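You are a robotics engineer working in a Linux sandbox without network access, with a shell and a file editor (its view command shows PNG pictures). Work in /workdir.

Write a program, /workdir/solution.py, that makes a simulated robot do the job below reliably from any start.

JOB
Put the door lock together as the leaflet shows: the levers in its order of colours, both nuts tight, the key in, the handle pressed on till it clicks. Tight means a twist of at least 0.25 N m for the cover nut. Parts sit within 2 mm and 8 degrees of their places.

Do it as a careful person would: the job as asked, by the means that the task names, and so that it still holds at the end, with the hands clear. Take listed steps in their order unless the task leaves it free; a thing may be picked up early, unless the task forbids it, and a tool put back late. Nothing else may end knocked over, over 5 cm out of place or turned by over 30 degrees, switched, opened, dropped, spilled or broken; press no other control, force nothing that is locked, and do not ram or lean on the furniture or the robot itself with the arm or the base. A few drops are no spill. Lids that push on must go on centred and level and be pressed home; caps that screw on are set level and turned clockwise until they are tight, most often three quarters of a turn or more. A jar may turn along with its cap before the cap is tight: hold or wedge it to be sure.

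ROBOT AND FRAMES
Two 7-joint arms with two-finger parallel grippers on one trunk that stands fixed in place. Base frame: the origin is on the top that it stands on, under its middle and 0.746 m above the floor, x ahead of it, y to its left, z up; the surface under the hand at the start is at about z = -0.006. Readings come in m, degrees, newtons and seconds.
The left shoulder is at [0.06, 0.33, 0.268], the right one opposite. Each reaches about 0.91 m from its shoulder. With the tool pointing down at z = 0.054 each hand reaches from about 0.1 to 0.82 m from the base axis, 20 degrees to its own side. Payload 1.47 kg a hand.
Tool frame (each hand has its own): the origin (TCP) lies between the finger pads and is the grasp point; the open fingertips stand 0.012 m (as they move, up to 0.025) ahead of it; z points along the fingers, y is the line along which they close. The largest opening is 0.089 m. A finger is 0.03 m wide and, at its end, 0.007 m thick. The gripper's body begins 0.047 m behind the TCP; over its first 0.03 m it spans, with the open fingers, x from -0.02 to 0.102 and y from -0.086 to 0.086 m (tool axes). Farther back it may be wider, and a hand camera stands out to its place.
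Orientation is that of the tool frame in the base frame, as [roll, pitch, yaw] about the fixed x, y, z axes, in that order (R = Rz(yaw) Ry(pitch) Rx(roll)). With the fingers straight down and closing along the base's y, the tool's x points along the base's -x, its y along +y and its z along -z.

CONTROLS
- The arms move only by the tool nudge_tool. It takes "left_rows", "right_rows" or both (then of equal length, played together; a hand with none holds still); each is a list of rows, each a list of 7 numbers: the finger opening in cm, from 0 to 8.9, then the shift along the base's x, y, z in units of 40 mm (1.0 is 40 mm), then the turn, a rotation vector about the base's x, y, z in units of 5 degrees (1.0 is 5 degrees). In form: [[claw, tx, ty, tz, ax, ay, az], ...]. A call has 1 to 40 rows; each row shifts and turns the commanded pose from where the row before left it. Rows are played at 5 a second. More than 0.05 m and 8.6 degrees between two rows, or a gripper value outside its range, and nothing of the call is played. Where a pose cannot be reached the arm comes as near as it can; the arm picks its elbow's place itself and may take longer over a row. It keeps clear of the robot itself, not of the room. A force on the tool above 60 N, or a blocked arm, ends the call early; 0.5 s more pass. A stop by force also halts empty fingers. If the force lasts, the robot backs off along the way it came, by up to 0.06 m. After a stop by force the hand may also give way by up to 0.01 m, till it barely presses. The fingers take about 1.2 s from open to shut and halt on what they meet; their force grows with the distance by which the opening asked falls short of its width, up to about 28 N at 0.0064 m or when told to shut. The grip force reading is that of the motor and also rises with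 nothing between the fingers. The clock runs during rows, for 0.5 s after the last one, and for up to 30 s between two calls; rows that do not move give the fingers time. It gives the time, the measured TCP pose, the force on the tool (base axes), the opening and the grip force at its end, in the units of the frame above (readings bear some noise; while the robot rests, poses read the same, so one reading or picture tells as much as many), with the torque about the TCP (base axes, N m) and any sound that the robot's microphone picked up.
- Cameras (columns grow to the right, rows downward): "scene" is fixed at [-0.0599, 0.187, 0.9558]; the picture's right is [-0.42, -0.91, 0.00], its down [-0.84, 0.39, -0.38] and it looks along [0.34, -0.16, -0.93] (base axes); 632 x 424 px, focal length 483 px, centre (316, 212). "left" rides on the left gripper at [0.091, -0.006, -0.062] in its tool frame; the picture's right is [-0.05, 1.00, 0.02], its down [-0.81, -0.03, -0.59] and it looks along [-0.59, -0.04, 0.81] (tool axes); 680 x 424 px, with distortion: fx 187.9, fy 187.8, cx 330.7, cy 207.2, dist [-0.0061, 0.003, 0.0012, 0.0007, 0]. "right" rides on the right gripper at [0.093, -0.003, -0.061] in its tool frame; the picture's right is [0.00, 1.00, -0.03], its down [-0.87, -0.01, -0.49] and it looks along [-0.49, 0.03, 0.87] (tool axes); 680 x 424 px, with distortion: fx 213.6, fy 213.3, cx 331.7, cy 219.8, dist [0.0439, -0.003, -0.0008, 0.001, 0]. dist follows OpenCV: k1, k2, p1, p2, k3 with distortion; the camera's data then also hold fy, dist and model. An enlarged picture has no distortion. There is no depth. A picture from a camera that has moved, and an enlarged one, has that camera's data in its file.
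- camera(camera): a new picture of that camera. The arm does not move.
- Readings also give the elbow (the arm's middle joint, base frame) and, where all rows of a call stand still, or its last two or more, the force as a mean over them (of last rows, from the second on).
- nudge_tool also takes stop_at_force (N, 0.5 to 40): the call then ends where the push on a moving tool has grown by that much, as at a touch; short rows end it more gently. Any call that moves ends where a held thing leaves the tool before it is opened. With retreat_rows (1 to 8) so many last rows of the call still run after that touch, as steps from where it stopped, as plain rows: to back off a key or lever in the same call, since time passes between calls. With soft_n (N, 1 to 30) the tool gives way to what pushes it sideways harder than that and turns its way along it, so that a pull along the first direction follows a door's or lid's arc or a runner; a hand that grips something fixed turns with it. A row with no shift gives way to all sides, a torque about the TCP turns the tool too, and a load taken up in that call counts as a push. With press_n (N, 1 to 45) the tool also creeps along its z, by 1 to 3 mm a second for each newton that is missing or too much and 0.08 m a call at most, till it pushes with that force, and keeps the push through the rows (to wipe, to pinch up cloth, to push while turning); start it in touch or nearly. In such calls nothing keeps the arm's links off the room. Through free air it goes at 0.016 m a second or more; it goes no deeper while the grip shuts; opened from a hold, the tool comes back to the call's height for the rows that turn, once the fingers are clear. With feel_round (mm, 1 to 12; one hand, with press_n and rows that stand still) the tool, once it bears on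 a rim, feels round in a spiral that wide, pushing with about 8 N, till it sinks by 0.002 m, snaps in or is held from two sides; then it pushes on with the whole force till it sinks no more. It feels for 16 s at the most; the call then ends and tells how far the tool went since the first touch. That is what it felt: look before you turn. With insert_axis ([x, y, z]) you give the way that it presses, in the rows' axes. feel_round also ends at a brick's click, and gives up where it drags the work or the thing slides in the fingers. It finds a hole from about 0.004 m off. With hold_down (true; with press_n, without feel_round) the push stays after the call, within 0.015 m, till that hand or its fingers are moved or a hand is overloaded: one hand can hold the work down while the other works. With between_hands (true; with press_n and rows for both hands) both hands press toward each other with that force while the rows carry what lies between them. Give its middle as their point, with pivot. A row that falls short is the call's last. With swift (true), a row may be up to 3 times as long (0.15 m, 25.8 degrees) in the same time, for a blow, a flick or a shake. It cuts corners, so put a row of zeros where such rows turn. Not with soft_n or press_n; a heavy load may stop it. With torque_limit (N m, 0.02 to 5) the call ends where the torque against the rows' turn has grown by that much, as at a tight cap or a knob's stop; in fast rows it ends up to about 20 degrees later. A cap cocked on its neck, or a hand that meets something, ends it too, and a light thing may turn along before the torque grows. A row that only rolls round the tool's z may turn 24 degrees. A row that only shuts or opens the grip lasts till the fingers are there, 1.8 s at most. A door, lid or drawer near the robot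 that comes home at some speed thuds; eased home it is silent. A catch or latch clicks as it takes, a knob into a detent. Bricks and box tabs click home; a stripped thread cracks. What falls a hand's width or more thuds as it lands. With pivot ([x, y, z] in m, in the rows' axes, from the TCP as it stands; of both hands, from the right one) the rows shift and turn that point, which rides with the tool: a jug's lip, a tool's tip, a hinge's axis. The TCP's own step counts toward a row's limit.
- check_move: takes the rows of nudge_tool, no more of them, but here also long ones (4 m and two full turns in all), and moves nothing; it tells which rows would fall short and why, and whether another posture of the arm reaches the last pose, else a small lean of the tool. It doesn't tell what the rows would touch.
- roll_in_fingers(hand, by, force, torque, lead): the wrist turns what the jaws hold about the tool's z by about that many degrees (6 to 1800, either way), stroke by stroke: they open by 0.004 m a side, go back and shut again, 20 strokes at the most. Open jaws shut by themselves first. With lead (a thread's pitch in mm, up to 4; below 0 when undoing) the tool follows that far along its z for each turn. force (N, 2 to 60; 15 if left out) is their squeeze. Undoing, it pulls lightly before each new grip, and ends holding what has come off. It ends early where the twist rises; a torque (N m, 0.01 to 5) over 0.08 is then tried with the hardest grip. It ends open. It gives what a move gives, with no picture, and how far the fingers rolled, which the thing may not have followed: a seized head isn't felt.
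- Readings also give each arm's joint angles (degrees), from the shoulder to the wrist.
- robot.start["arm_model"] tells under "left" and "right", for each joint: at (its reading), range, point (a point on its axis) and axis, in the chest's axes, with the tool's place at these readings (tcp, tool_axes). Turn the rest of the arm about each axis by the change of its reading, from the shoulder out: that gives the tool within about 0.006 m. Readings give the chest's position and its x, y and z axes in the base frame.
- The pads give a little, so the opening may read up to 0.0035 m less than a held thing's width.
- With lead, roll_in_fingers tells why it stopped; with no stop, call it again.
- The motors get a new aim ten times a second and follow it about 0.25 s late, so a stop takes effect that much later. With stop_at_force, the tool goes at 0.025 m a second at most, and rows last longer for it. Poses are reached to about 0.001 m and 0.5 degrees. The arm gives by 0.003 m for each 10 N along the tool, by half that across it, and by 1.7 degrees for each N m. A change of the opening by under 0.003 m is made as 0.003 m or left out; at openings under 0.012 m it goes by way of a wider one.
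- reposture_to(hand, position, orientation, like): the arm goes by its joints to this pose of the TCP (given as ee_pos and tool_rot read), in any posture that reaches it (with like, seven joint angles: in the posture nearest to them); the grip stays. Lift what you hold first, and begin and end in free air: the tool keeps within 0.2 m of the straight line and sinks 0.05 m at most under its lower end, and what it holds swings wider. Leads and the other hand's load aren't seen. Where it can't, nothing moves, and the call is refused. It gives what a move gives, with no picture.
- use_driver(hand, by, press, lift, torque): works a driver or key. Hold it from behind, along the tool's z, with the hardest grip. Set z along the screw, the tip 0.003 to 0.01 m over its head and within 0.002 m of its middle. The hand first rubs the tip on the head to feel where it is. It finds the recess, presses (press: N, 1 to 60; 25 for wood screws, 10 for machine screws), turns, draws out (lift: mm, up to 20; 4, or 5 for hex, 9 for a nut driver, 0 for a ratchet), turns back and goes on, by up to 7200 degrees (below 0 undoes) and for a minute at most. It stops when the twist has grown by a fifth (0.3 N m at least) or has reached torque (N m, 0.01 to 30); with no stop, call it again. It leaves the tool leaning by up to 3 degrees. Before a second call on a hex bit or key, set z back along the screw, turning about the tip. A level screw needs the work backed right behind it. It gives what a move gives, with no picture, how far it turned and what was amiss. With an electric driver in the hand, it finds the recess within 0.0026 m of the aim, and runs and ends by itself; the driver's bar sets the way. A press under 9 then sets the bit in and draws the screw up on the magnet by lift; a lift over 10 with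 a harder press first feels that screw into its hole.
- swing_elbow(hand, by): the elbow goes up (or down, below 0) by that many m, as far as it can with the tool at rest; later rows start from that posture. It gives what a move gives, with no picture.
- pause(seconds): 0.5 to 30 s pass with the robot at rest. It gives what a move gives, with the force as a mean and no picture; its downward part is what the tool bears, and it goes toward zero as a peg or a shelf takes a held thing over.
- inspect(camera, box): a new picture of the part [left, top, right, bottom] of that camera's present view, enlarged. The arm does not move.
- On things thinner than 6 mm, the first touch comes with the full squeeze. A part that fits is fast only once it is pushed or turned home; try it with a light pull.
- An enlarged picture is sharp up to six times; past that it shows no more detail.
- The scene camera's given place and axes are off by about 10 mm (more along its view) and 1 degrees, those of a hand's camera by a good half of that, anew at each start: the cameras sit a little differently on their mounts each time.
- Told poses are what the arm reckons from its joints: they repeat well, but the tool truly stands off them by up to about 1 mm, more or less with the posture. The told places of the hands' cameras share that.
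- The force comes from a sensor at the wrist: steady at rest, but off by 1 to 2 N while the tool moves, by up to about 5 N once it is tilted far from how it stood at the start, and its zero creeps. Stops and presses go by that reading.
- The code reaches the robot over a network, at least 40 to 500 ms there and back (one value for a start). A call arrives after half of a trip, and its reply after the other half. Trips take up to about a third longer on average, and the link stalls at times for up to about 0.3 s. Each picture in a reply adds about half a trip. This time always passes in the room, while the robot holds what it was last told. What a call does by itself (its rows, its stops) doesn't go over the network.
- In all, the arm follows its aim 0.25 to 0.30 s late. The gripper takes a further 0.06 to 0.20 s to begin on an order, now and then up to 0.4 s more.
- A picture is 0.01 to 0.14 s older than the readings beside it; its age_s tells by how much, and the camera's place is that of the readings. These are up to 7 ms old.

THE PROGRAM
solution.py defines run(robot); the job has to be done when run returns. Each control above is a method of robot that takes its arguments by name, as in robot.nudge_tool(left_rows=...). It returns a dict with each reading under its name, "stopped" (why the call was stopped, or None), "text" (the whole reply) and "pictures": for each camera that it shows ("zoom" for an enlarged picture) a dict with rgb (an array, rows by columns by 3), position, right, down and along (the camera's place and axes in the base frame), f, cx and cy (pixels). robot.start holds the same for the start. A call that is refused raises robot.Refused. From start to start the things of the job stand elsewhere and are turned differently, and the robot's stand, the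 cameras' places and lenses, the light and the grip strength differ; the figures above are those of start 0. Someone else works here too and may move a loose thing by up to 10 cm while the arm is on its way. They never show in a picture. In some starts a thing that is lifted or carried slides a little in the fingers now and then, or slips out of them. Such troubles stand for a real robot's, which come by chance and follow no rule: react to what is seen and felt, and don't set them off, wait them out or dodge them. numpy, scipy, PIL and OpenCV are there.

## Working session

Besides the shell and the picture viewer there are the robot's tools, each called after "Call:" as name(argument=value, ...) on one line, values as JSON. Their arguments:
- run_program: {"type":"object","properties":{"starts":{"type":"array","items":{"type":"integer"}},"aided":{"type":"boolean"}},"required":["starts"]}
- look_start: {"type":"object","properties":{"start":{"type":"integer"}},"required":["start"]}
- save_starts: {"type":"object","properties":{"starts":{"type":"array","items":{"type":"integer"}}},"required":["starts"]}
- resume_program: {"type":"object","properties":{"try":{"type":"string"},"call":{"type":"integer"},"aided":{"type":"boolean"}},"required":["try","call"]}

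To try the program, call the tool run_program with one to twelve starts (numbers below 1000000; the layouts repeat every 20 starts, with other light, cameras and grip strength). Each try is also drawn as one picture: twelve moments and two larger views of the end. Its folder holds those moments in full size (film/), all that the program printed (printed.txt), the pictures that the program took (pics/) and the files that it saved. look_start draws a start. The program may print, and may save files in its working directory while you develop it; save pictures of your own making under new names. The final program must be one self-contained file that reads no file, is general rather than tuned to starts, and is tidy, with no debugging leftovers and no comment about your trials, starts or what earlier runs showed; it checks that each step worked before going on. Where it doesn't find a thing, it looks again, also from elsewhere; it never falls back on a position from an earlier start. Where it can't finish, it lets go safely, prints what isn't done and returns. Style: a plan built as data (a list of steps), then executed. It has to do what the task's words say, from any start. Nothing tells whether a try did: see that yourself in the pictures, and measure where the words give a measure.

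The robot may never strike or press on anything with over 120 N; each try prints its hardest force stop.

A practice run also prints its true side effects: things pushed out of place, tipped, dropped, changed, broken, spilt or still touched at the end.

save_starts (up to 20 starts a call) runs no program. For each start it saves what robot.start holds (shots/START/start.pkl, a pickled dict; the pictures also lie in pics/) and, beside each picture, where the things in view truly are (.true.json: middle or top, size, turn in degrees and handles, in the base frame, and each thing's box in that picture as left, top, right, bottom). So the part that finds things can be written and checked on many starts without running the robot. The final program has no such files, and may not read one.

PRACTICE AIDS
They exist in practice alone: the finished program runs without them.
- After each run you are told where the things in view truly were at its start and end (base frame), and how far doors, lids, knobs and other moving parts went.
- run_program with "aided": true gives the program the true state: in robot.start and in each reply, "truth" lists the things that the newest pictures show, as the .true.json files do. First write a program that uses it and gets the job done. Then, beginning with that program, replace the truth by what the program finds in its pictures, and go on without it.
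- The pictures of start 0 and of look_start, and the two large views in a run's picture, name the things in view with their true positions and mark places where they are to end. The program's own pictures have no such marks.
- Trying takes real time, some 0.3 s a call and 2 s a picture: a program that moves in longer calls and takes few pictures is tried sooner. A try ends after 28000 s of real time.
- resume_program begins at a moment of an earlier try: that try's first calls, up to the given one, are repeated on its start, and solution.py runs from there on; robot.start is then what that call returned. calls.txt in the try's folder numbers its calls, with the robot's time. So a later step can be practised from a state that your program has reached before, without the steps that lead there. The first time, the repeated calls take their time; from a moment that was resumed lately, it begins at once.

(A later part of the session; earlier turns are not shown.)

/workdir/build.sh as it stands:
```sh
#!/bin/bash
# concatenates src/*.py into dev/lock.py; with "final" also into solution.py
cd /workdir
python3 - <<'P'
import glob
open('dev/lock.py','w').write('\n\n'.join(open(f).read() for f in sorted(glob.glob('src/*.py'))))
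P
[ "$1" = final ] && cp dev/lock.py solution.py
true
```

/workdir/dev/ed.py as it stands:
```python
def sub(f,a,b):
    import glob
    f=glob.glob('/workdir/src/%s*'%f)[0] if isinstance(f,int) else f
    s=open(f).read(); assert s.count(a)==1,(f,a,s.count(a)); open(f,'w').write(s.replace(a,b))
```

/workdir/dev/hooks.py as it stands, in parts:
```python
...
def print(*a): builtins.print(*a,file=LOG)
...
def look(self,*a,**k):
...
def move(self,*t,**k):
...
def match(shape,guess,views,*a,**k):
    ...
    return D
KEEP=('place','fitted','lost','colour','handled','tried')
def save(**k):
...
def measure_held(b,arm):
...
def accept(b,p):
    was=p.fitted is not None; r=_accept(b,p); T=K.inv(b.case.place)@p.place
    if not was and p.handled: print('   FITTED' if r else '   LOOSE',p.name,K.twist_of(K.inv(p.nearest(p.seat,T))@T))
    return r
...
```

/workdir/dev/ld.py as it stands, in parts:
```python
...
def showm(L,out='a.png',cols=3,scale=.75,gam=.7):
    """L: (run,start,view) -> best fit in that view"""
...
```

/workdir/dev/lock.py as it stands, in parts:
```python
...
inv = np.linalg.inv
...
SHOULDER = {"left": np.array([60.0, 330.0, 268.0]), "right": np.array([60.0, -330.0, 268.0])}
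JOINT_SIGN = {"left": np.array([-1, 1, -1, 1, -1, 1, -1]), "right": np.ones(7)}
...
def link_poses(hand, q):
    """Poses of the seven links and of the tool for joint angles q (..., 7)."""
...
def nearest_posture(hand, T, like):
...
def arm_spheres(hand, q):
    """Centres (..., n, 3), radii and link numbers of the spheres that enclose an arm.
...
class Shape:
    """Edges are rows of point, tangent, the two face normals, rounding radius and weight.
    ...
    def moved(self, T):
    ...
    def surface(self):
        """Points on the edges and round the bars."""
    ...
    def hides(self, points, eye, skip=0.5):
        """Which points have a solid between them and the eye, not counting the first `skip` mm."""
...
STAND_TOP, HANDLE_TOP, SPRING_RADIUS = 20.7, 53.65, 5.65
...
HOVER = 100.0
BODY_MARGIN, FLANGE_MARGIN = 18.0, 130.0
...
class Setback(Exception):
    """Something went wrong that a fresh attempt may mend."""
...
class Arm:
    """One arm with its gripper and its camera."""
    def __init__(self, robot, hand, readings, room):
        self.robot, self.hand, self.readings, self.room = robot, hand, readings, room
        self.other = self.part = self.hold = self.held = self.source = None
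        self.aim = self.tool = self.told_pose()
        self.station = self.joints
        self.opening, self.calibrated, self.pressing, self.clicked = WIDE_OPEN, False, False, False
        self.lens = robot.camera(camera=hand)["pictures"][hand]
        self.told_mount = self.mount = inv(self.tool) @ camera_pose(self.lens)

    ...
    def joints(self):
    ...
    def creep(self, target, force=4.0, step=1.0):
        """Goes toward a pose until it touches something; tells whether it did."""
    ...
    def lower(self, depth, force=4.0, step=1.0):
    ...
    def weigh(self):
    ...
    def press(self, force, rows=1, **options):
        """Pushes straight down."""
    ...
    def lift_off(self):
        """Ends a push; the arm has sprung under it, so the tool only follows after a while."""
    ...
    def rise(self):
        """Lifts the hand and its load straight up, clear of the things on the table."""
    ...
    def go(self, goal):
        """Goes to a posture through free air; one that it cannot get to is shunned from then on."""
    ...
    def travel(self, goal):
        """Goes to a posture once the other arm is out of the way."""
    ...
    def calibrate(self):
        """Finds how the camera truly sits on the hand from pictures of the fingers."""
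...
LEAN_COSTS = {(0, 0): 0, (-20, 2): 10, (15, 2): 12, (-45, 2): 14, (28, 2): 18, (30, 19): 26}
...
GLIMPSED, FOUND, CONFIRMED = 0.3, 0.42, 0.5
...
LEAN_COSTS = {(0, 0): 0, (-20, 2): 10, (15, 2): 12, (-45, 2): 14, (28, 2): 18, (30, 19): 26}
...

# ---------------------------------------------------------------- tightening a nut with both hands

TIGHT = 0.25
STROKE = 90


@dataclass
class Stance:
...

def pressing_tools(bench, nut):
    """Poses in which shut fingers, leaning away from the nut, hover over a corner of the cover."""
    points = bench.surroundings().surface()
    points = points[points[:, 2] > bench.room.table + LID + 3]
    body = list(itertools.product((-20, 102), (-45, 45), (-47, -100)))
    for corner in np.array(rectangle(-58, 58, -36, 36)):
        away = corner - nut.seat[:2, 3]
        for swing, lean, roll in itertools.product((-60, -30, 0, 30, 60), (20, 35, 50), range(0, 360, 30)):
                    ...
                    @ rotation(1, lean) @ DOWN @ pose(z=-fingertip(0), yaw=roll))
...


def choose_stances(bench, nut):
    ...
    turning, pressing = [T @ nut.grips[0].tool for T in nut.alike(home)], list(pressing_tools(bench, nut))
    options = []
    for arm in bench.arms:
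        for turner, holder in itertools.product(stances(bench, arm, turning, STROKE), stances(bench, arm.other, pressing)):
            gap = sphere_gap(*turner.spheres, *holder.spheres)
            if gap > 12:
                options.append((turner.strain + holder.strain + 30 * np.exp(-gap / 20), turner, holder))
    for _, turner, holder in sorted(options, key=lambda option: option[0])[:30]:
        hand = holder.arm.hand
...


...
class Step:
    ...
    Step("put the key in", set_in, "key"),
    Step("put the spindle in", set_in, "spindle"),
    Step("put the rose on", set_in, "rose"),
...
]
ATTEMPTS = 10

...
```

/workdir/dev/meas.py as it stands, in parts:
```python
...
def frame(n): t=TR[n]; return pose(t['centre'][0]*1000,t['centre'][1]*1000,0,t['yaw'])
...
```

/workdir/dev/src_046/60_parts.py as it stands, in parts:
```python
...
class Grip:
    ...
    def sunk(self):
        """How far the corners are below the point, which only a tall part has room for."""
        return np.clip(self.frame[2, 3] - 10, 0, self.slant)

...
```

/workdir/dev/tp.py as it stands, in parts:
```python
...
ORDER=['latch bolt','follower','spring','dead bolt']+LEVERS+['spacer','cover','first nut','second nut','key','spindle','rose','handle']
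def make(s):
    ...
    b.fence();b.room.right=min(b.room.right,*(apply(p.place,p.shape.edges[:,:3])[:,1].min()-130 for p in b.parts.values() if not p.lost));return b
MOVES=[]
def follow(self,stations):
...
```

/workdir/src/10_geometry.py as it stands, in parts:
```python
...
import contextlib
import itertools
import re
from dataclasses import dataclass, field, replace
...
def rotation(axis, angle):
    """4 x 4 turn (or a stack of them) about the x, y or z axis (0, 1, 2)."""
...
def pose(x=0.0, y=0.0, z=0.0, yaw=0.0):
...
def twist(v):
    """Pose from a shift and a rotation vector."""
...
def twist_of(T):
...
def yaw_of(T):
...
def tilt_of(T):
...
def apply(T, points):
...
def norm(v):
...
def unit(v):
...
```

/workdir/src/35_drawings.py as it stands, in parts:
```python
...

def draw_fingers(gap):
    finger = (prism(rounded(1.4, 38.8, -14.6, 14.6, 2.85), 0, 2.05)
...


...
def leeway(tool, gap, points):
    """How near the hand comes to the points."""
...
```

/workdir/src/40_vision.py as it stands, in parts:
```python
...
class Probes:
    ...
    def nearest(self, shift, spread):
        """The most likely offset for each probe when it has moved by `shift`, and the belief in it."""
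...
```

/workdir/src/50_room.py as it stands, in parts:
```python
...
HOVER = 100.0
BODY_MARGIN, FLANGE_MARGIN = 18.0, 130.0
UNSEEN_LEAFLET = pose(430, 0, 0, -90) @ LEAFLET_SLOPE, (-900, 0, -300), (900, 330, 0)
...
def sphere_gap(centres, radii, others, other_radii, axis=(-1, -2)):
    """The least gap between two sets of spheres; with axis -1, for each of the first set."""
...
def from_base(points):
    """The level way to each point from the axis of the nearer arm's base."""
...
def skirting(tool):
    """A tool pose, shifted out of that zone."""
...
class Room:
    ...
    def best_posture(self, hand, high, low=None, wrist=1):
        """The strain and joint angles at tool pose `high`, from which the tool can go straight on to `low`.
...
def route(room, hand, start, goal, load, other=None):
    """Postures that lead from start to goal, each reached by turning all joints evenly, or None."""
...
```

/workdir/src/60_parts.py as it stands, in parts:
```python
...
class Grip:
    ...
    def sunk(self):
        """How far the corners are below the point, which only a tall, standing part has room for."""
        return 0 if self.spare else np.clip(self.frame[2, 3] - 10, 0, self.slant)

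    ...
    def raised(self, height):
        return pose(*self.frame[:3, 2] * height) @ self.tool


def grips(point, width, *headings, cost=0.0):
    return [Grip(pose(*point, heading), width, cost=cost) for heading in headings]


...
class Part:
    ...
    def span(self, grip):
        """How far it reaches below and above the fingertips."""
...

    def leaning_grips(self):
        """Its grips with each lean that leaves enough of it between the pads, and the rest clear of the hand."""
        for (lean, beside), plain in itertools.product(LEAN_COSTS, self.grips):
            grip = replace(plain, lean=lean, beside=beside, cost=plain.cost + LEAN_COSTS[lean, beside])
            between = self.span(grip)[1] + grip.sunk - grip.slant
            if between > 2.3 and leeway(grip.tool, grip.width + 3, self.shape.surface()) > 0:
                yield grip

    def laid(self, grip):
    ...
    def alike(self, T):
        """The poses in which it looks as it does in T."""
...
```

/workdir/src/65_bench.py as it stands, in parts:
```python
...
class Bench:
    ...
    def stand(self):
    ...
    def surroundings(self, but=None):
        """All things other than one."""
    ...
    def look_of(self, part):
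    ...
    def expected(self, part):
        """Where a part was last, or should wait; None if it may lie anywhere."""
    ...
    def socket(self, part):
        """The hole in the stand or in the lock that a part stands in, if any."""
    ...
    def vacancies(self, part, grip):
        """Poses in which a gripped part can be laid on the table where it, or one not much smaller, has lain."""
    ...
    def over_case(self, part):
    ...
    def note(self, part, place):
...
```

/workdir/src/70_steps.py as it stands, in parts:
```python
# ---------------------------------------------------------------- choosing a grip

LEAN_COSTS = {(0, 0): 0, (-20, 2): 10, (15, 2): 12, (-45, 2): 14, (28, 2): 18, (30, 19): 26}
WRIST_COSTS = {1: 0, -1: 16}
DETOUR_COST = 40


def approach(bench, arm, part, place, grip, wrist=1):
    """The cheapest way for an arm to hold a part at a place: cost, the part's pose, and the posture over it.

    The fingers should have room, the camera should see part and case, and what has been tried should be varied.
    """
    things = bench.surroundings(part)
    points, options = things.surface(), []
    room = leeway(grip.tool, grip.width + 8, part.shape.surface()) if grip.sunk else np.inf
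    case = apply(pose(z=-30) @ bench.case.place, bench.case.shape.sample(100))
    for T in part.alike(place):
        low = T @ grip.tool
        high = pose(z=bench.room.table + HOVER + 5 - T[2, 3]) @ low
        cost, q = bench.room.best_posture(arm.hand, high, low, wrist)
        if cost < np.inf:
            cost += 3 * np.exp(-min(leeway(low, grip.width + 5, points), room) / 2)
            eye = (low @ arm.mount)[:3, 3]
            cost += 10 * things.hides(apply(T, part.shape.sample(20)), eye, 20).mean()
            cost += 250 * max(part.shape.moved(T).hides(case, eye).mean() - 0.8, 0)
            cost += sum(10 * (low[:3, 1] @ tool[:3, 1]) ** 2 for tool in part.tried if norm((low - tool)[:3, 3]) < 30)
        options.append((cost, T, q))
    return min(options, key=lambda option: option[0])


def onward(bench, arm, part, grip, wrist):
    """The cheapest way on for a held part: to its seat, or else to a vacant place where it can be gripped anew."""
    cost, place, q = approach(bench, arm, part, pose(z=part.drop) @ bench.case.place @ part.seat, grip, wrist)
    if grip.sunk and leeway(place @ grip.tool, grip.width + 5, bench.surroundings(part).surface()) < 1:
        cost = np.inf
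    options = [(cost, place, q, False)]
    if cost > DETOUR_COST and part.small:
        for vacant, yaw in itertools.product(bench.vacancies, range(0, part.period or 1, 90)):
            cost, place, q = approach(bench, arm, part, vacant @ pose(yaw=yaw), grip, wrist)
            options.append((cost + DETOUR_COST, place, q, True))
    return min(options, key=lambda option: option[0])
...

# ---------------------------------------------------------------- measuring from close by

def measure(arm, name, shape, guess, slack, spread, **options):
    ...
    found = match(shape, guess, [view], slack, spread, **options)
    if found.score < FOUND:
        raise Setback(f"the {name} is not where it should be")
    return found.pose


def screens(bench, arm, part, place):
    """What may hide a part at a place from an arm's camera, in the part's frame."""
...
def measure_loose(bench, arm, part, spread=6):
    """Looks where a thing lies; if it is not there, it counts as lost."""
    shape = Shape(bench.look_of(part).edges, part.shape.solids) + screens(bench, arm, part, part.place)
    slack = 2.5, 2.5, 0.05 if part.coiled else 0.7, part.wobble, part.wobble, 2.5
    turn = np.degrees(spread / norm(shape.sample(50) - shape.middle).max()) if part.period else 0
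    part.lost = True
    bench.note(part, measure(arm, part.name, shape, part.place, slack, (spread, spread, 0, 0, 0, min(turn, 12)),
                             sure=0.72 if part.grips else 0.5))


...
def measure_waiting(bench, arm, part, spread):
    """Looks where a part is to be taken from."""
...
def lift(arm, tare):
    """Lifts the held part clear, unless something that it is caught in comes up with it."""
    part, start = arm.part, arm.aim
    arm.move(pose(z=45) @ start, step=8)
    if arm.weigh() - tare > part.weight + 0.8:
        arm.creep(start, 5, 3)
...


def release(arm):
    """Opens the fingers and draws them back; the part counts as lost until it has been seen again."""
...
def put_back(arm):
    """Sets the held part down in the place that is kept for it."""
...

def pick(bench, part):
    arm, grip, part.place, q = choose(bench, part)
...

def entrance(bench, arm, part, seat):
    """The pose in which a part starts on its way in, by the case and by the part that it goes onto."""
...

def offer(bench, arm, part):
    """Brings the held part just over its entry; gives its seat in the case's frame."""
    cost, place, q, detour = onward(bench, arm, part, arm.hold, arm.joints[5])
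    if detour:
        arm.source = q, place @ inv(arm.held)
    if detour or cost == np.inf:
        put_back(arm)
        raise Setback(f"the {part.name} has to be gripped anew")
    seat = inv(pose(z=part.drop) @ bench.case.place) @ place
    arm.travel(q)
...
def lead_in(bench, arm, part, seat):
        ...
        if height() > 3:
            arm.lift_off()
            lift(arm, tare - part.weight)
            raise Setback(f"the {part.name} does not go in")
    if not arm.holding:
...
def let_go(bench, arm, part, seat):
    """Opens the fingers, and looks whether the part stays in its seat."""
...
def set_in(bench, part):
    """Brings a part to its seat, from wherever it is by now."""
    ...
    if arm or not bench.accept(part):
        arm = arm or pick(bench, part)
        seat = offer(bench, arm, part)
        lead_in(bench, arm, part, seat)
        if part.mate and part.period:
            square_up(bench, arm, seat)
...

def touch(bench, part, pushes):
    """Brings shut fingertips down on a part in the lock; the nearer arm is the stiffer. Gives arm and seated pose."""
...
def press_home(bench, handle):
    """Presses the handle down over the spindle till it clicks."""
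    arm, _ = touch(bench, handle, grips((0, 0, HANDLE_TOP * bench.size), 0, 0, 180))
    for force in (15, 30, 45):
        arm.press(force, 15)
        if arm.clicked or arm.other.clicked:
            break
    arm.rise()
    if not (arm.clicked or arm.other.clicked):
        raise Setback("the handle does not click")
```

```bash
cd /workdir/dev && cat > e4.py <<'E'
from ed import sub
import re,glob
f=glob.glob('/workdir/src/70*')[0]; s=open(f).read()
b=s.index('# ---------------------------------------------------------------- measuring from close by')
s='''# ---------------------------------------------------------------- choosing a grip

WRIST_COSTS = {1: 0, -1: 16}
DETOUR_COST = 40
NO_WAY = np.inf, None, None


def cheapest(options):
    return min(options, key=lambda option: option[0], default=NO_WAY)


def approach(bench, arm, part, place, grip, wrist=1):
    """The cheapest way for an arm to hold a part at a place: cost, the part's pose, and the posture over it.

    The hand comes from above. The fingers should have room, the camera should see part and case, and what has been
    tried should be varied.
    """
    poses = [T for T in part.alike(place) if tilt_of(T @ grip.frame) < 40]
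    if not poses:
        return NO_WAY
    things = bench.surroundings(part)
    points, options = things.surface(), []
    own_room = leeway(grip.tool, grip.width + 8, part.shape.surface()) if grip.sunk else np.inf
    case = apply(pose(z=-30) @ bench.case.place, bench.case.shape.sample(100))
    for T in poses:
        low, sample = T @ grip.tool, apply(T, part.shape.sample(20))
        high = pose(z=bench.room.table + HOVER + 5 - sample[:, 2].min()) @ low
        cost, q = bench.room.best_posture(arm.hand, high, low, wrist)
        if cost < np.inf:
            room, eye = min(leeway(low, grip.width + 5, points), own_room), (low @ arm.mount)[:3, 3]
            cost += 3 * np.exp(-room / 2) + 100 * (room < -1) + 60 * abs(low[2, 1])
            cost += 10 * things.hides(sample, eye, 20).mean()
            cost += 250 * max(part.shape.moved(T).hides(case, eye).mean() - 0.8, 0)
            cost += 10 * sum((low[:3, 1] @ tool[:3, 1]) ** 2 for tool in part.tried if norm((low - tool)[:3, 3]) < 30) ** 2
            options.append((cost, T, q))
    return cheapest(options)


def to_seat(bench, arm, part, grip, wrist=1):
    """The approach to a part's seat."""
    seat = pose(z=part.drop) @ bench.case.place @ part.seat
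    cost, place, q = NO_WAY if grip.spare else approach(bench, arm, part, seat, grip, wrist)
    if cost < np.inf and grip.sunk and leeway(place @ grip.tool, grip.width + 5, bench.surroundings(part).surface()) < 1:
        return NO_WAY
    return cost, place, q


def to_vacancy(bench, arm, part, grip, wrist=1):
    """The approach to a vacant place where a part can be gripped anew, if possible away from where it was."""
    def option(place):
        cost, T, q = approach(bench, arm, part, place, grip, wrist)
        near = norm(apply(place, part.shape.middle)[:2] - bench.expected(part)) < 20
        return cost + DETOUR_COST * (1 + 10 * near), T, q

    return cheapest(map(option, bench.vacancies(part, grip)))


def onward(bench, arm, part, grip, wrist=1):
    """What it costs to get a held part on: to its seat, into the other hand, or else to a vacant place."""
    cost = 0 if grip.spare and any(part.takeovers(grip)) else to_seat(bench, arm, part, grip, wrist)[0]
    return cost if cost < DETOUR_COST else min(cost, to_vacancy(bench, arm, part, grip, wrist)[0])


def choose(bench, part):
    """The arm and the grip that suit both where the part lies and where it goes; the tool leans only if it must."""
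    best = NO_WAY
    for wrist, grip, arm in itertools.product(WRIST_COSTS, part.leaning_grips, bench.arms):
        penalty = WRIST_COSTS[wrist] + grip.cost + DETOUR_COST * grip.spare
        if penalty < best[0]:
            cost, place, q = approach(bench, arm, part, part.place, grip, wrist)
            if penalty + cost < best[0]:
                best = cheapest([best, (penalty + cost + onward(bench, arm, part, grip, q[5]), arm, grip, place, q)])
    if best[0] == np.inf:
        part.lost = True
        raise Setback(f"no hand can bring the {part.name} to its seat")
    return best[1:]


'''+s[b:]
open(f,'w').write(s)
sub(60,'''    def leaning_grips(self):
        """Its grips with each lean that leaves enough of it between the pads, and the rest clear of the hand."""
        for (lean, beside), plain in itertools.product(LEAN_COSTS, self.grips):
            grip = replace(plain, lean=lean, beside=beside, cost=plain.cost + LEAN_COSTS[lean, beside])
            between = self.span(grip)[1] + grip.sunk - grip.slant
            if between > 2.3 and leeway(grip.tool, grip.width + 3, self.shape.surface()) > 0:
                yield grip
''','''    @functools.cached_property
    def leaning_grips(self):
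        """Its grips with each lean that leaves enough of it between the pads, and the rest clear of the hand."""
        leaning = (replace(grip, lean=lean, beside=beside, cost=grip.cost + cost)
                   for (lean, beside), cost in LEAN_COSTS.items() for grip in self.grips)
        return [grip for grip in leaning if self.span(grip)[1] + grip.sunk - grip.slant > 2.3
                and not (grip.spare and (grip.slant or leeway(grip.tool, grip.width + 3, self.shape.surface()) < 0))]

    def takeovers(self, hold):
        """The grips with which one hand can take it from the other's hold."""
        for plain, yaw in itertools.product(self.leaning_grips, range(0, 360, self.period or 90)):
            grip = replace(plain, frame=pose(yaw=yaw) @ plain.frame)
            if not grip.spare and grip.clears(hold) and hold.clears(grip):
                yield grip
''')
sub(60,'''        """How far the corners are below the point, which only a tall, standing part has room for."""
        return 0 if self.spare else np.clip(''','''        """How far the corners are below the point, which only a tall part has room for."""
        return np.clip(''')
sub(60,'''        return pose(*self.frame[:3, 2] * height) @ self.tool
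''','''        return pose(*self.frame[:3, 2] * height) @ self.tool

    def clears(self, other):
        """Whether the hand has room to open beside fingers that hold the same part in another grip."""
        return leeway(inv(other.tool) @ self.tool, self.width + 10, draw_fingers(other.width).surface()) > 2
''')
sub(10,'import itertools\n','import functools\nimport itertools\n')
sub(35,'def draw_fingers(gap):','@functools.lru_cache\ndef draw_fingers(gap):')

sub(70,'''    shape = Shape(bench.look_of(part).edges, part.shape.solids) + screens(bench, arm, part, part.place)
    slack = 2.5, 2.5, 0.05 if part.coiled else 0.7, part.wobble, part.wobble, 2.5
    turn = np.degrees(spread / norm(shape.sample(50) - shape.middle).max()) if part.period else 0
    part.lost = True
    bench.note(part, measure(arm, part.name, shape, part.place, slack, (spread, spread, 0, 0, 0, min(turn, 12)),
''','''    guess = part.place if part.grips else pose(*part.place[:2, 3], bench.room.table, yaw_of(part.place))
    shape = Shape(bench.look_of(part).edges, part.shape.solids) + screens(bench, arm, part, guess)
    slack = 2.5, 2.5, 0.05 if part.coiled else 0.7, part.wobble, part.wobble, 2.5
    turn = np.degrees(spread / norm(shape.sample(50) - shape.middle).max()) if part.period else 0
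    part.lost = True
    bench.note(part, measure(arm, part.name, shape, guess, slack, (spread, spread, 0, 0, 0, min(turn, 12)),
''')
sub(70,'''    if found.score < FOUND:
        put_back(arm)''','''    if found.seen and found.score < FOUND:
        put_back(arm)''')
sub(70,'''    """Lifts the held part clear, unless something that it is caught in comes up with it."""
    part, start = arm.part, arm.aim
    arm.move(pose(z=45) @ start, step=8)
''','''    """Lifts the held part clear, also of an arm's base, unless something that it is caught in comes up with it."""
    part, start = arm.part, arm.aim
    way = min(from_base(apply(start @ arm.held, part.shape.sample(200))), key=norm)
    aside = unit(way) * max(BASE_ROOM - norm(way), 0)
    arm.move(pose(*aside, 6) @ start, pose(*aside, 45) @ start, step=8)
''')
sub(50,'BODY_MARGIN, FLANGE_MARGIN = 18.0, 130.0','BODY_MARGIN, FLANGE_MARGIN, BASE_ROOM = 18.0, 130.0, 92.0')
f=glob.glob('/workdir/src/70*')[0]; s=open(f).read()
a=s.index('def pick(bench'); b=s.index('def entrance')
s=s[:a]+'''def close_on(arm, part, grip, held):
    """Shuts the fingers; tells whether they hold the part."""
    arm.grip(grip.width - 3 if part.coiled else 0)
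    arm.part, arm.hold, arm.held, arm.rebuffs = part, grip, held, 0
    return arm.holding and arm.gap < grip.width + 3


def grasp(bench, part):
    """Takes hold of a part, and straightens it if it is in a socket; gives the arm and what it weighed before."""
    arm, grip, part.place, q = choose(bench, part)
    arm.travel(q)
    arm.calibrate()
    measure_waiting(bench, arm, part, 6)
    points = (bench.surroundings(part) + part.shape.moved(part.place)).surface()
    arm.grip(max(grip.width + np.arange(5, 12, 2),
                 key=lambda gap: gap / 5 + min(leeway(part.place @ grip.tool, gap, points), 3)))
    (below, above), part.tried = part.span(grip), (*part.tried, part.place @ grip.tool)
    if arm.creep(part.place @ grip.raised(above + 15), 6, 5):
        raise Setback(f"the hand met something over the {part.name}")
    measure_waiting(bench, arm, part, 3)
    tool, tare, part.disturbed = part.place @ grip.tool, arm.weigh(), True
    if not arm.creep(part.place @ grip.raised(above + 3), 5, 4):
        if below < 1.4 and tilt_of(part.place @ grip.frame) < 3 and not bench.over_case(part):
            arm.creep(pose(z=-3) @ tool, 3, 0.6)
        else:
            arm.creep(tool, 5, 3)
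    tool, shortfall = skirting(tool), (arm.tool - tool)[2, 3]
    if shortfall > 2.5:
        part.lost = len(part.tried) > 1
        raise Setback(f"the fingers met something beside the {part.name}")
    if not close_on(arm, part, grip, inv(pose(z=shortfall) @ tool) @ part.place):
        release(arm)
        raise Setback(f"the fingers missed the {part.name}")
    if bench.socket(part) is not None:
        arm.move(pose(z=1.5) @ bench.socket(part) @ inv(arm.held), turn=3)
    arm.source = q, arm.aim
    return arm, tare


def pick(bench, part):
    arm, tare = grasp(bench, part)
    lift(arm, tare)
    measure_held(bench, arm)
    return arm


'''+s[b:]
open(f,'w').write(s)
sub(70,'''    cost, place, q, detour = onward(bench, arm, part, arm.hold, arm.joints[5])
    if detour:
        arm.source = q, place @ inv(arm.held)
    if detour or cost == np.inf:
        put_back(arm)
        raise Setback(f"the {part.name} has to be gripped anew")
''','''    cost, place, q = to_seat(bench, arm, part, arm.hold, arm.joints[5])
    detour, vacancy, posture = to_vacancy(bench, arm, part, arm.hold, arm.joints[5]) if cost > DETOUR_COST else NO_WAY
    if detour < cost:
        arm.source = posture, vacancy @ inv(arm.held)
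    if detour < cost or cost == np.inf or arm.rebuffs > 2:
        put_back(arm)
        raise Setback(f"the {part.name} has to be gripped anew")
''')
sub(70,'''            arm.lift_off()
            lift(arm, tare - part.weight)
''','''            arm.rebuffs += 1
            arm.lift_off()
            lift(arm, tare - part.weight)
''')
sub(55,'''        self.station = self.joints
''','''        self.station, self.rebuffs = self.joints, 0
''')
sub(70,'''        arm = arm or pick(bench, part)
''','''        arm = arm or pick(bench, part)
        if arm.hold.spare:
            arm = hand_over(bench, arm)
''')
sub(70,'''def touch(bench, part, pushes):''','''def straighten(bench, part):
    """Stands a part upright if it leans in its socket."""
    for _ in range(2):
        set_in(bench, part)
        if tilt_of(part.fitted) > 2:
            seat, part.fitted = part.nearest(part.seat, part.fitted), None
            arm, _ = grasp(bench, part)
            arm.lower(4, 2, 0.6)
            let_go(bench, arm, part, seat)


def touch(bench, part, pushes):''')
sub(70,'''    """Presses the handle down over the spindle till it clicks."""
    arm, _ = touch(bench, handle, grips((0, 0, HANDLE_TOP * bench.size), 0, 0, 180))
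    for force in (15, 30, 45):
        arm.press(force, 15)
        if arm.clicked or arm.other.clicked:
            break
    arm.rise()
    if not (arm.clicked or arm.other.clicked):
        raise Setback("the handle does not click")
''','''    """Presses the handle down till it clicks, on its bend and near the spindle's line so that it does not jam."""
    for x in (7, 2, 10):
        arm, _ = touch(bench, handle, grips((x, 0, HANDLE_TOP * bench.size), 0, 0, 180))
        for force in (15, 30, 45):
            arm.press(force, 15)
            if arm.clicked or arm.other.clicked:
                break
        arm.rise()
        if arm.clicked or arm.other.clicked:
            return
    raise Setback("the handle does not click")
''')
sub(80,'''    Step("put the spindle in"''','''    Step("stand the key upright", straighten, "key"),
    Step("put the spindle in"''')
sub(80,'ATTEMPTS = 10','ATTEMPTS = 14')

# ---- both hands
f=glob.glob('/workdir/src/75*')[0]; s=open(f).read()
b=s.index('def pressing_tools')
s='''# ---------------------------------------------------------------- tightening a nut

TIGHT = 0.25
STROKE = 90


'''+s[b:]
open(f,'w').write(s)
sub(75,'''    options = []
    for arm in bench.arms:
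        for turner, holder in itertools.product(stances(bench, arm, turning, STROKE), stances(bench, arm.other, pressing)):
            gap = sphere_gap(*turner.spheres, *holder.spheres)
            if gap > 12:
                options.append((turner.strain + holder.strain + 30 * np.exp(-gap / 20), turner, holder))
''','''    options = [team for arm in bench.arms
               for team in teams(stances(bench, arm, turning, roll=STROKE), stances(bench, arm.other, pressing))]
''')
open('/workdir/src/72_both_hands.py','w').write('''# ---------------------------------------------------------------- working with both hands

MEETING = 320.0, 0.0, 190.0
STAND_OFF = 70.0


@dataclass
class Stance:
    """An arm at work: its tool's pose, the posture from which it comes in, and the room that it takes."""
    arm: Arm
    tool: np.ndarray
    outside: np.ndarray
    strain: float
    spheres: tuple


def stances(bench, arm, tools, up=50, back=25, roll=0):
    """The stances for those of the tool poses that the arm can come to, from so far up and back, and roll in."""
    for tool in tools:
        strain, outside = bench.room.best_posture(arm.hand, pose(z=up) @ tool @ pose(z=-back), tool)
        if strain < np.inf:
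            rolls = np.outer(np.arange(0, roll + 1, 30) - roll / 2, np.eye(7)[6])
            sweep = nearest_posture(arm.hand, tool, outside) + rolls
            centres, radii, links = arm_spheres(arm.hand, sweep)
            spheres = centres[:, links < 8].reshape(-1, 3), np.tile(radii[links < 8], len(sweep))
            yield Stance(arm, tool, outside, strain + bench.room.strain(arm.hand, sweep).mean(), spheres)


def teams(ones, others):
    """The pairs of stances that keep clear of each other, each with its cost."""
    for one, other in itertools.product(ones, others):
        gap = sphere_gap(*one.spheres, *other.spheres)
        if gap > 12:
            yield one.strain + other.strain + 30 * np.exp(-gap / 20), one, other


def choose_meeting(bench, arm):
    """The cheapest way to pass the held part to the other hand: cost, the two stances, and the new grip."""
    best, other = NO_WAY, arm.other
    for grip in arm.part.takeovers(arm.hold):
        cost = grip.cost + onward(bench, other, arm.part, grip) if grip.cost + 10 < best[0] else np.inf
        if cost < best[0]:
            given, taken = (pose(*-grip.frame[:3, 3]) @ tool for tool in (inv(arm.held), grip.tool))
            turn, _ = Rotation.align_vectors(SHOULDER[other.hand] - SHOULDER[arm.hand], (given - taken)[:3, 2])
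            for yaw, roll in itertools.product((-30, 0, 30), range(0, 360, 30)):
                T = pose(*MEETING, yaw) @ rotation(1, roll) @ twist((0, 0, 0, *turn.as_rotvec(degrees=True)))
                for strain, giver, taker in teams(stances(bench, arm, [T @ given], 0, STAND_OFF),
                                                  stances(bench, other, [T @ taken], 0, STAND_OFF)):
                    best = cheapest([best, (cost + strain, (giver, taker), grip)])
    return best


def take_over(arm, grip):
    """Looks at the part in the other hand while coming closer, and takes it; then the empty hand draws back."""
    giver, idle, views = arm.other, arm, []
    part, place = giver.part, giver.tool @ giver.held
    try:
        for back in (STAND_OFF, 30, 12):
            if arm.creep(place @ grip.tool @ pose(z=-back), 6, 5):
                raise Setback("the hands have met")
            views.append(arm.look(apply(place, part.shape.sample(200)), 1.3))
        place = match(part.shape, place, views, (1, 1, 1, 0.5, 0.5, 0.5), reach=3).pose
        arm.creep(place @ grip.tool @ pose(z=0.5), 5, 3)
        if not close_on(arm, part, grip, inv(arm.tool) @ place):
            raise Setback(f"the fingers missed the {part.name}")
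        idle = giver
    finally:
        idle.part = None
        idle.grip((grip if idle is arm else giver.hold).width + 10)
        idle.move(idle.aim @ pose(z=-20), idle.aim @ pose(z=-STAND_OFF), step=10)


def hand_over(bench, arm):
    """Passes a part from a spare grip to the other hand, if there is a way; gives the arm that then holds it."""
    cost, team, grip = choose_meeting(bench, arm)
    if cost == np.inf:
        return arm
    (giver, taker), other = team, arm.other
    arm.travel(giver.outside)
    other.calibrate()
    other.grip(grip.width + 10)
    arm.move(giver.tool)
    measure_held(bench, arm)
    other.go(taker.outside)
    take_over(other, grip)
    for way in (to_seat, to_vacancy):
        cost, place, q = way(bench, other, other.part, grip)
        if cost < np.inf:
            other.source = q, place @ inv(other.held)
    return other
''')
sub('/workdir/dev/hooks.py','p.handled','p.disturbed')
sub('/workdir/dev/hooks.py',"'handled','tried')","'disturbed','tried','home')")
E
python e4.py; cd ..; ./build.sh; cat > dev/tp.new <<'E'
MOVES=[]
def follow(self,stations):
    for q in stations: self.readings[self.hand+'_joint angles']=q*JOINT_SIGN[self.hand];MOVES.append(q);self.tool=self.aim=link_poses(self.hand,q)[-1]
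if __name__=='__main__':
  Arm.follow=follow
  for s in map(int,sys.argv[1:]):
    b=make(s);o=[];t0=time.time();MOVES.clear()
    for n in ORDER:
        P=b.parts[n];nn=n[:3]+n[-1]
        if P.lost: continue
        try:
            arm,grip,place,q=choose(b,P);c1=approach(b,arm,P,place,grip,q[5])[0];c2,_,q2=to_seat(b,arm,P,grip,q[5]);c3=onward(b,arm,P,grip,q[5])
            if c3<c2: c2,_,q2=to_vacancy(b,arm,P,grip,q[5]);nn+='DETOUR'
            if c1>9 or c2>12 or grip.lean or grip.cost: o.append('%s:%s%.0f+%.0f(l%.0f)'%(nn,arm.hand[0]+('L%d '%grip.lean if grip.lean else '')+'S'*grip.spare+'F'*int(q[5]<0)+'f'*int(q2[5]<0),c1,c2,leeway(place@grip.tool,grip.width+5,b.surroundings(P).surface())))
            g=q;arm.travel(q);arm.part,arm.held=P,inv(grip.tool);g=q2;arm.travel(q2)
        except (Setback,Defeat) as e: o.append('%s:NOHAND'%nn if 'no hand' in str(e) else '\n   %s:NOWAY %s solo=%s %s->%s other %s\n'%(nn,arm.hand[0],bool(route(b.room,arm.hand,arm.joints,g,arm.load)),arm.joints.astype(int),g.astype(int),arm.other.joints.astype(int)))
        for a in b.arms: a.part=None
        P.fitted=P.seat;P.tried=(P.place@P.grips[0].tool,)
    print(s,'%.0fs %d moves'%(time.time()-t0,len(MOVES)),*o,flush=True)
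E
cd dev; python - <<'E'
s=open('tp.py').read(); open('tp.py','w').write(s[:s.index('MOVES=[]')]+open('tp.new').read())
E
export OMP_NUM_THREADS=1; (python tp.py 20 21 22 23 24 25 26 27 28 29 > o1.txt 2>&1 & python tp.py 30 31 32 33 34 35 36 37 38 39 > o2.txt 2>&1; wait); cat o1.txt o2.txt
```

```text
20 25s 56 moves spar:rL28 5+2(l20) covr:lL28 3+1(l20) sect:lL-45 7+1(l20)
21 18s 48 moves sprg:l111+3(l-2) covr:lL15 4+1(l20)
22 32s 45 moves firr:r5+13(l11) four:rL-20 3+5(l20) spar:r2+13(l18) keyy:rL-20 1+4(l20)
23 16s 47 moves sprg:lL15 2+3(l2) covr:lL15 7+1(l20)
24 20s 55 moves latt:l11+3(l20) sprg:lL-20 1+4(l2) covr:lL15 7+1(l20) firt:rL15 2+0(l20)
25 17s 49 moves folr:rL-20 4+1(l20) sprg:lL-45 6+5(l-1)
26 20s 63 moves sprg:lL-20 3+3(l2) spar:rL15 4+2(l20) covr:lL15 10+0(l20)
27 33s 60 moves firr:r5+16(l20) secr:r5+14(l1) thir:r4+14(l20) four:r2+15(l20) covr:r3+15(l20) sect:lL-20 0+3(l20) keyy:rL-45 5+2(l11)
28 41s 72 moves latt:r1+15(l20) folr:l1+13(l19) sprg:r2+14(l1) firr:l6+18(l20) secr:l0+15(l18) thir:l0+15(l20) four:l0+15(l20) spar:lL15 0+5(l20) covr:rL28 8+2(l20) sect:lL15 0+6(l20) keyy:rL-45 1+3(l9) spie:rL-20 1+5(l19)
29 16s 48 moves
30 19s 44 moves folr:lL-45 6+2(l20)
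31 18s 59 moves
32 17s 38 moves folr:lL-45 7+4(l20) firr:rL-20 8+4(l16)
33 16s 50 moves folr:lL28 4+2(l20)
34 19s 40 moves covr:l10+3(l20) sect:lL-20 5+0(l20)
35 22s 47 moves folrDETOUR:lL30 10+42(l20) sprg:lL15 5+2(l-1)
36 34s 71 moves deat:r1+13(l20) firr:r4+17(l15) thir:r2+14(l20) four:lL-20 4+12(l20) covr:rL28 4+7(l20) sect:lL-20 1+2(l20) keyy:rL-45 3+2(l11) spie:r2+13(l17)
37 15s 45 moves
38 20s 57 moves folr:lL-45 9+3(l20) four:rL-20 8+4(l20) rose:rL-20 2+1(l20)
39 18s 46 moves firr:rL28 3+6(l12)
```

```bash
cd /workdir/dev && export OMP_NUM_THREADS=1 && python - <<'E'
from tp import *
for s in (21,25,35):
    b=make(s);P=b.parts['spring']
    print(s,'spring in stand',twist_of(inv(b.stand.place)@P.place),'handle',twist_of(inv(b.stand.place)@b.parts['handle'].place))
    for g in P.leaning_grips:
        print('  ',g.lean,[{n:round(leeway(T@g.tool,g.width+5,b.parts[n].shape.moved(b.parts[n].place).surface()),1) for n in ('stand','key','handle')} for T in P.alike(P.place)])
showm([(46,107,n) for n in (202,203,204,205,208,211)])
E
```

```text
21 spring in stand [ 39.52   2.62  26.48   0.     0.   178.76] handle [60.   30.   20.84  0.    0.    0.  ]
   0 [{'stand': np.float64(0.3), 'key': np.float64(-1.5), 'handle': np.float64(-2.4)}, {'stand': np.float64(0.3), 'key': np.float64(-1.5), 'handle': np.float64(-2.4)}]
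   -20 [{'stand': np.float64(4.3), 'key': np.float64(8.4), 'handle': np.float64(-5.1)}, {'stand': np.float64(5.2), 'key': np.float64(-6.1), 'handle': np.float64(-3.0)}]
   15 [{'stand': np.float64(5.1), 'key': np.float64(-4.0), 'handle': np.float64(-4.2)}, {'stand': np.float64(3.4), 'key': np.float64(5.3), 'handle': np.float64(-2.9)}]
   -45 [{'stand': np.float64(5.5), 'key': np.float64(16.4), 'handle': np.float64(-9.8)}, {'stand': np.float64(4.7), 'key': np.float64(-5.9), 'handle': np.float64(-0.5)}]
   28 [{'stand': np.float64(5.2), 'key': np.float64(-6.4), 'handle': np.float64(-2.6)}, {'stand': np.float64(5.7), 'key': np.float64(10.8), 'handle': np.float64(-7.5)}]
   1 [{'stand': np.float64(4.4), 'key': np.float64(2.6), 'handle': np.float64(-7.5)}, {'stand': np.float64(0.5), 'key': np.float64(-2.2), 'handle': np.float64(6.7)}]
   -1 [{'stand': np.float64(0.5), 'key': np.float64(-2.2), 'handle': np.float64(6.7)}, {'stand': np.float64(4.4), 'key': np.float64(2.6), 'handle': np.float64(-7.5)}]
25 spring in stand [  39.7    -0.49   25.94   -0.     -0.   -168.09] handle [60.   30.   20.41  0.    0.   -0.  ]
   0 [{'stand': np.float64(0.3), 'key': np.float64(-1.5), 'handle': np.float64(-2.5)}, {'stand': np.float64(0.3), 'key': np.float64(-1.5), 'handle': np.float64(-2.5)}]
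   -20 [{'stand': np.float64(4.6), 'key': np.float64(3.7), 'handle': np.float64(-5.6)}, {'stand': np.float64(5.8), 'key': np.float64(-0.6), 'handle': np.float64(-3.5)}]
   15 [{'stand': np.float64(5.7), 'key': np.float64(-1.2), 'handle': np.float64(-4.8)}, {'stand': np.float64(3.6), 'key': np.float64(2.1), 'handle': np.float64(-2.2)}]
   -45 [{'stand': np.float64(-0.8), 'key': np.float64(12.9), 'handle': np.float64(-13.4)}, {'stand': np.float64(5.2), 'key': np.float64(6.0), 'handle': np.float64(-0.8)}]
   28 [{'stand': np.float64(5.8), 'key': np.float64(0.9), 'handle': np.float64(-3.1)}, {'stand': np.float64(6.0), 'key': np.float64(6.7), 'handle': np.float64(-7.9)}]
   1 [{'stand': np.float64(5.1), 'key': np.float64(-1.6), 'handle': np.float64(-8.3)}, {'stand': np.float64(0.5), 'key': np.float64(-1.4), 'handle': np.float64(6.4)}]
   -1 [{'stand': np.float64(0.5), 'key': np.float64(-1.4), 'handle': np.float64(6.4)}, {'stand': np.float64(5.1), 'key': np.float64(-1.6), 'handle': np.float64(-8.3)}]
35 spring in stand [ 47.34   1.9   25.94   0.     0.   175.58] handle [60.   30.   20.41  0.    0.    0.  ]
   0 [{'stand': np.float64(0.6), 'key': np.float64(0.8), 'handle': np.float64(-3.4)}, {'stand': np.float64(0.6), 'key': np.float64(0.8), 'handle': np.float64(-3.4)}]
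   -20 [{'stand': np.float64(4.1), 'key': np.float64(10.9), 'handle': np.float64(-6.2)}, {'stand': np.float64(4.1), 'key': np.float64(0.2), 'handle': np.float64(0.9)}]
   15 [{'stand': np.float64(3.9), 'key': np.float64(0.5), 'handle': np.float64(-0.9)}, {'stand': np.float64(3.3), 'key': np.float64(7.3), 'handle': np.float64(-3.6)}]
   -45 [{'stand': np.float64(7.1), 'key': np.float64(20.0), 'handle': np.float64(-9.2)}, {'stand': np.float64(4.0), 'key': np.float64(-0.4), 'handle': np.float64(1.5)}]
   28 [{'stand': np.float64(4.3), 'key': np.float64(-0.2), 'handle': np.float64(1.1)}, {'stand': np.float64(5.3), 'key': np.float64(16.8), 'handle': np.float64(-6.4)}]
   1 [{'stand': np.float64(3.2), 'key': np.float64(5.8), 'handle': np.float64(-8.0)}, {'stand': np.float64(0.8), 'key': np.float64(0.2), 'handle': np.float64(5.5)}]
   -1 [{'stand': np.float64(0.8), 'key': np.float64(0.2), 'handle': np.float64(5.5)}, {'stand': np.float64(3.2), 'key': np.float64(5.8), 'handle': np.float64(-8.0)}]
```

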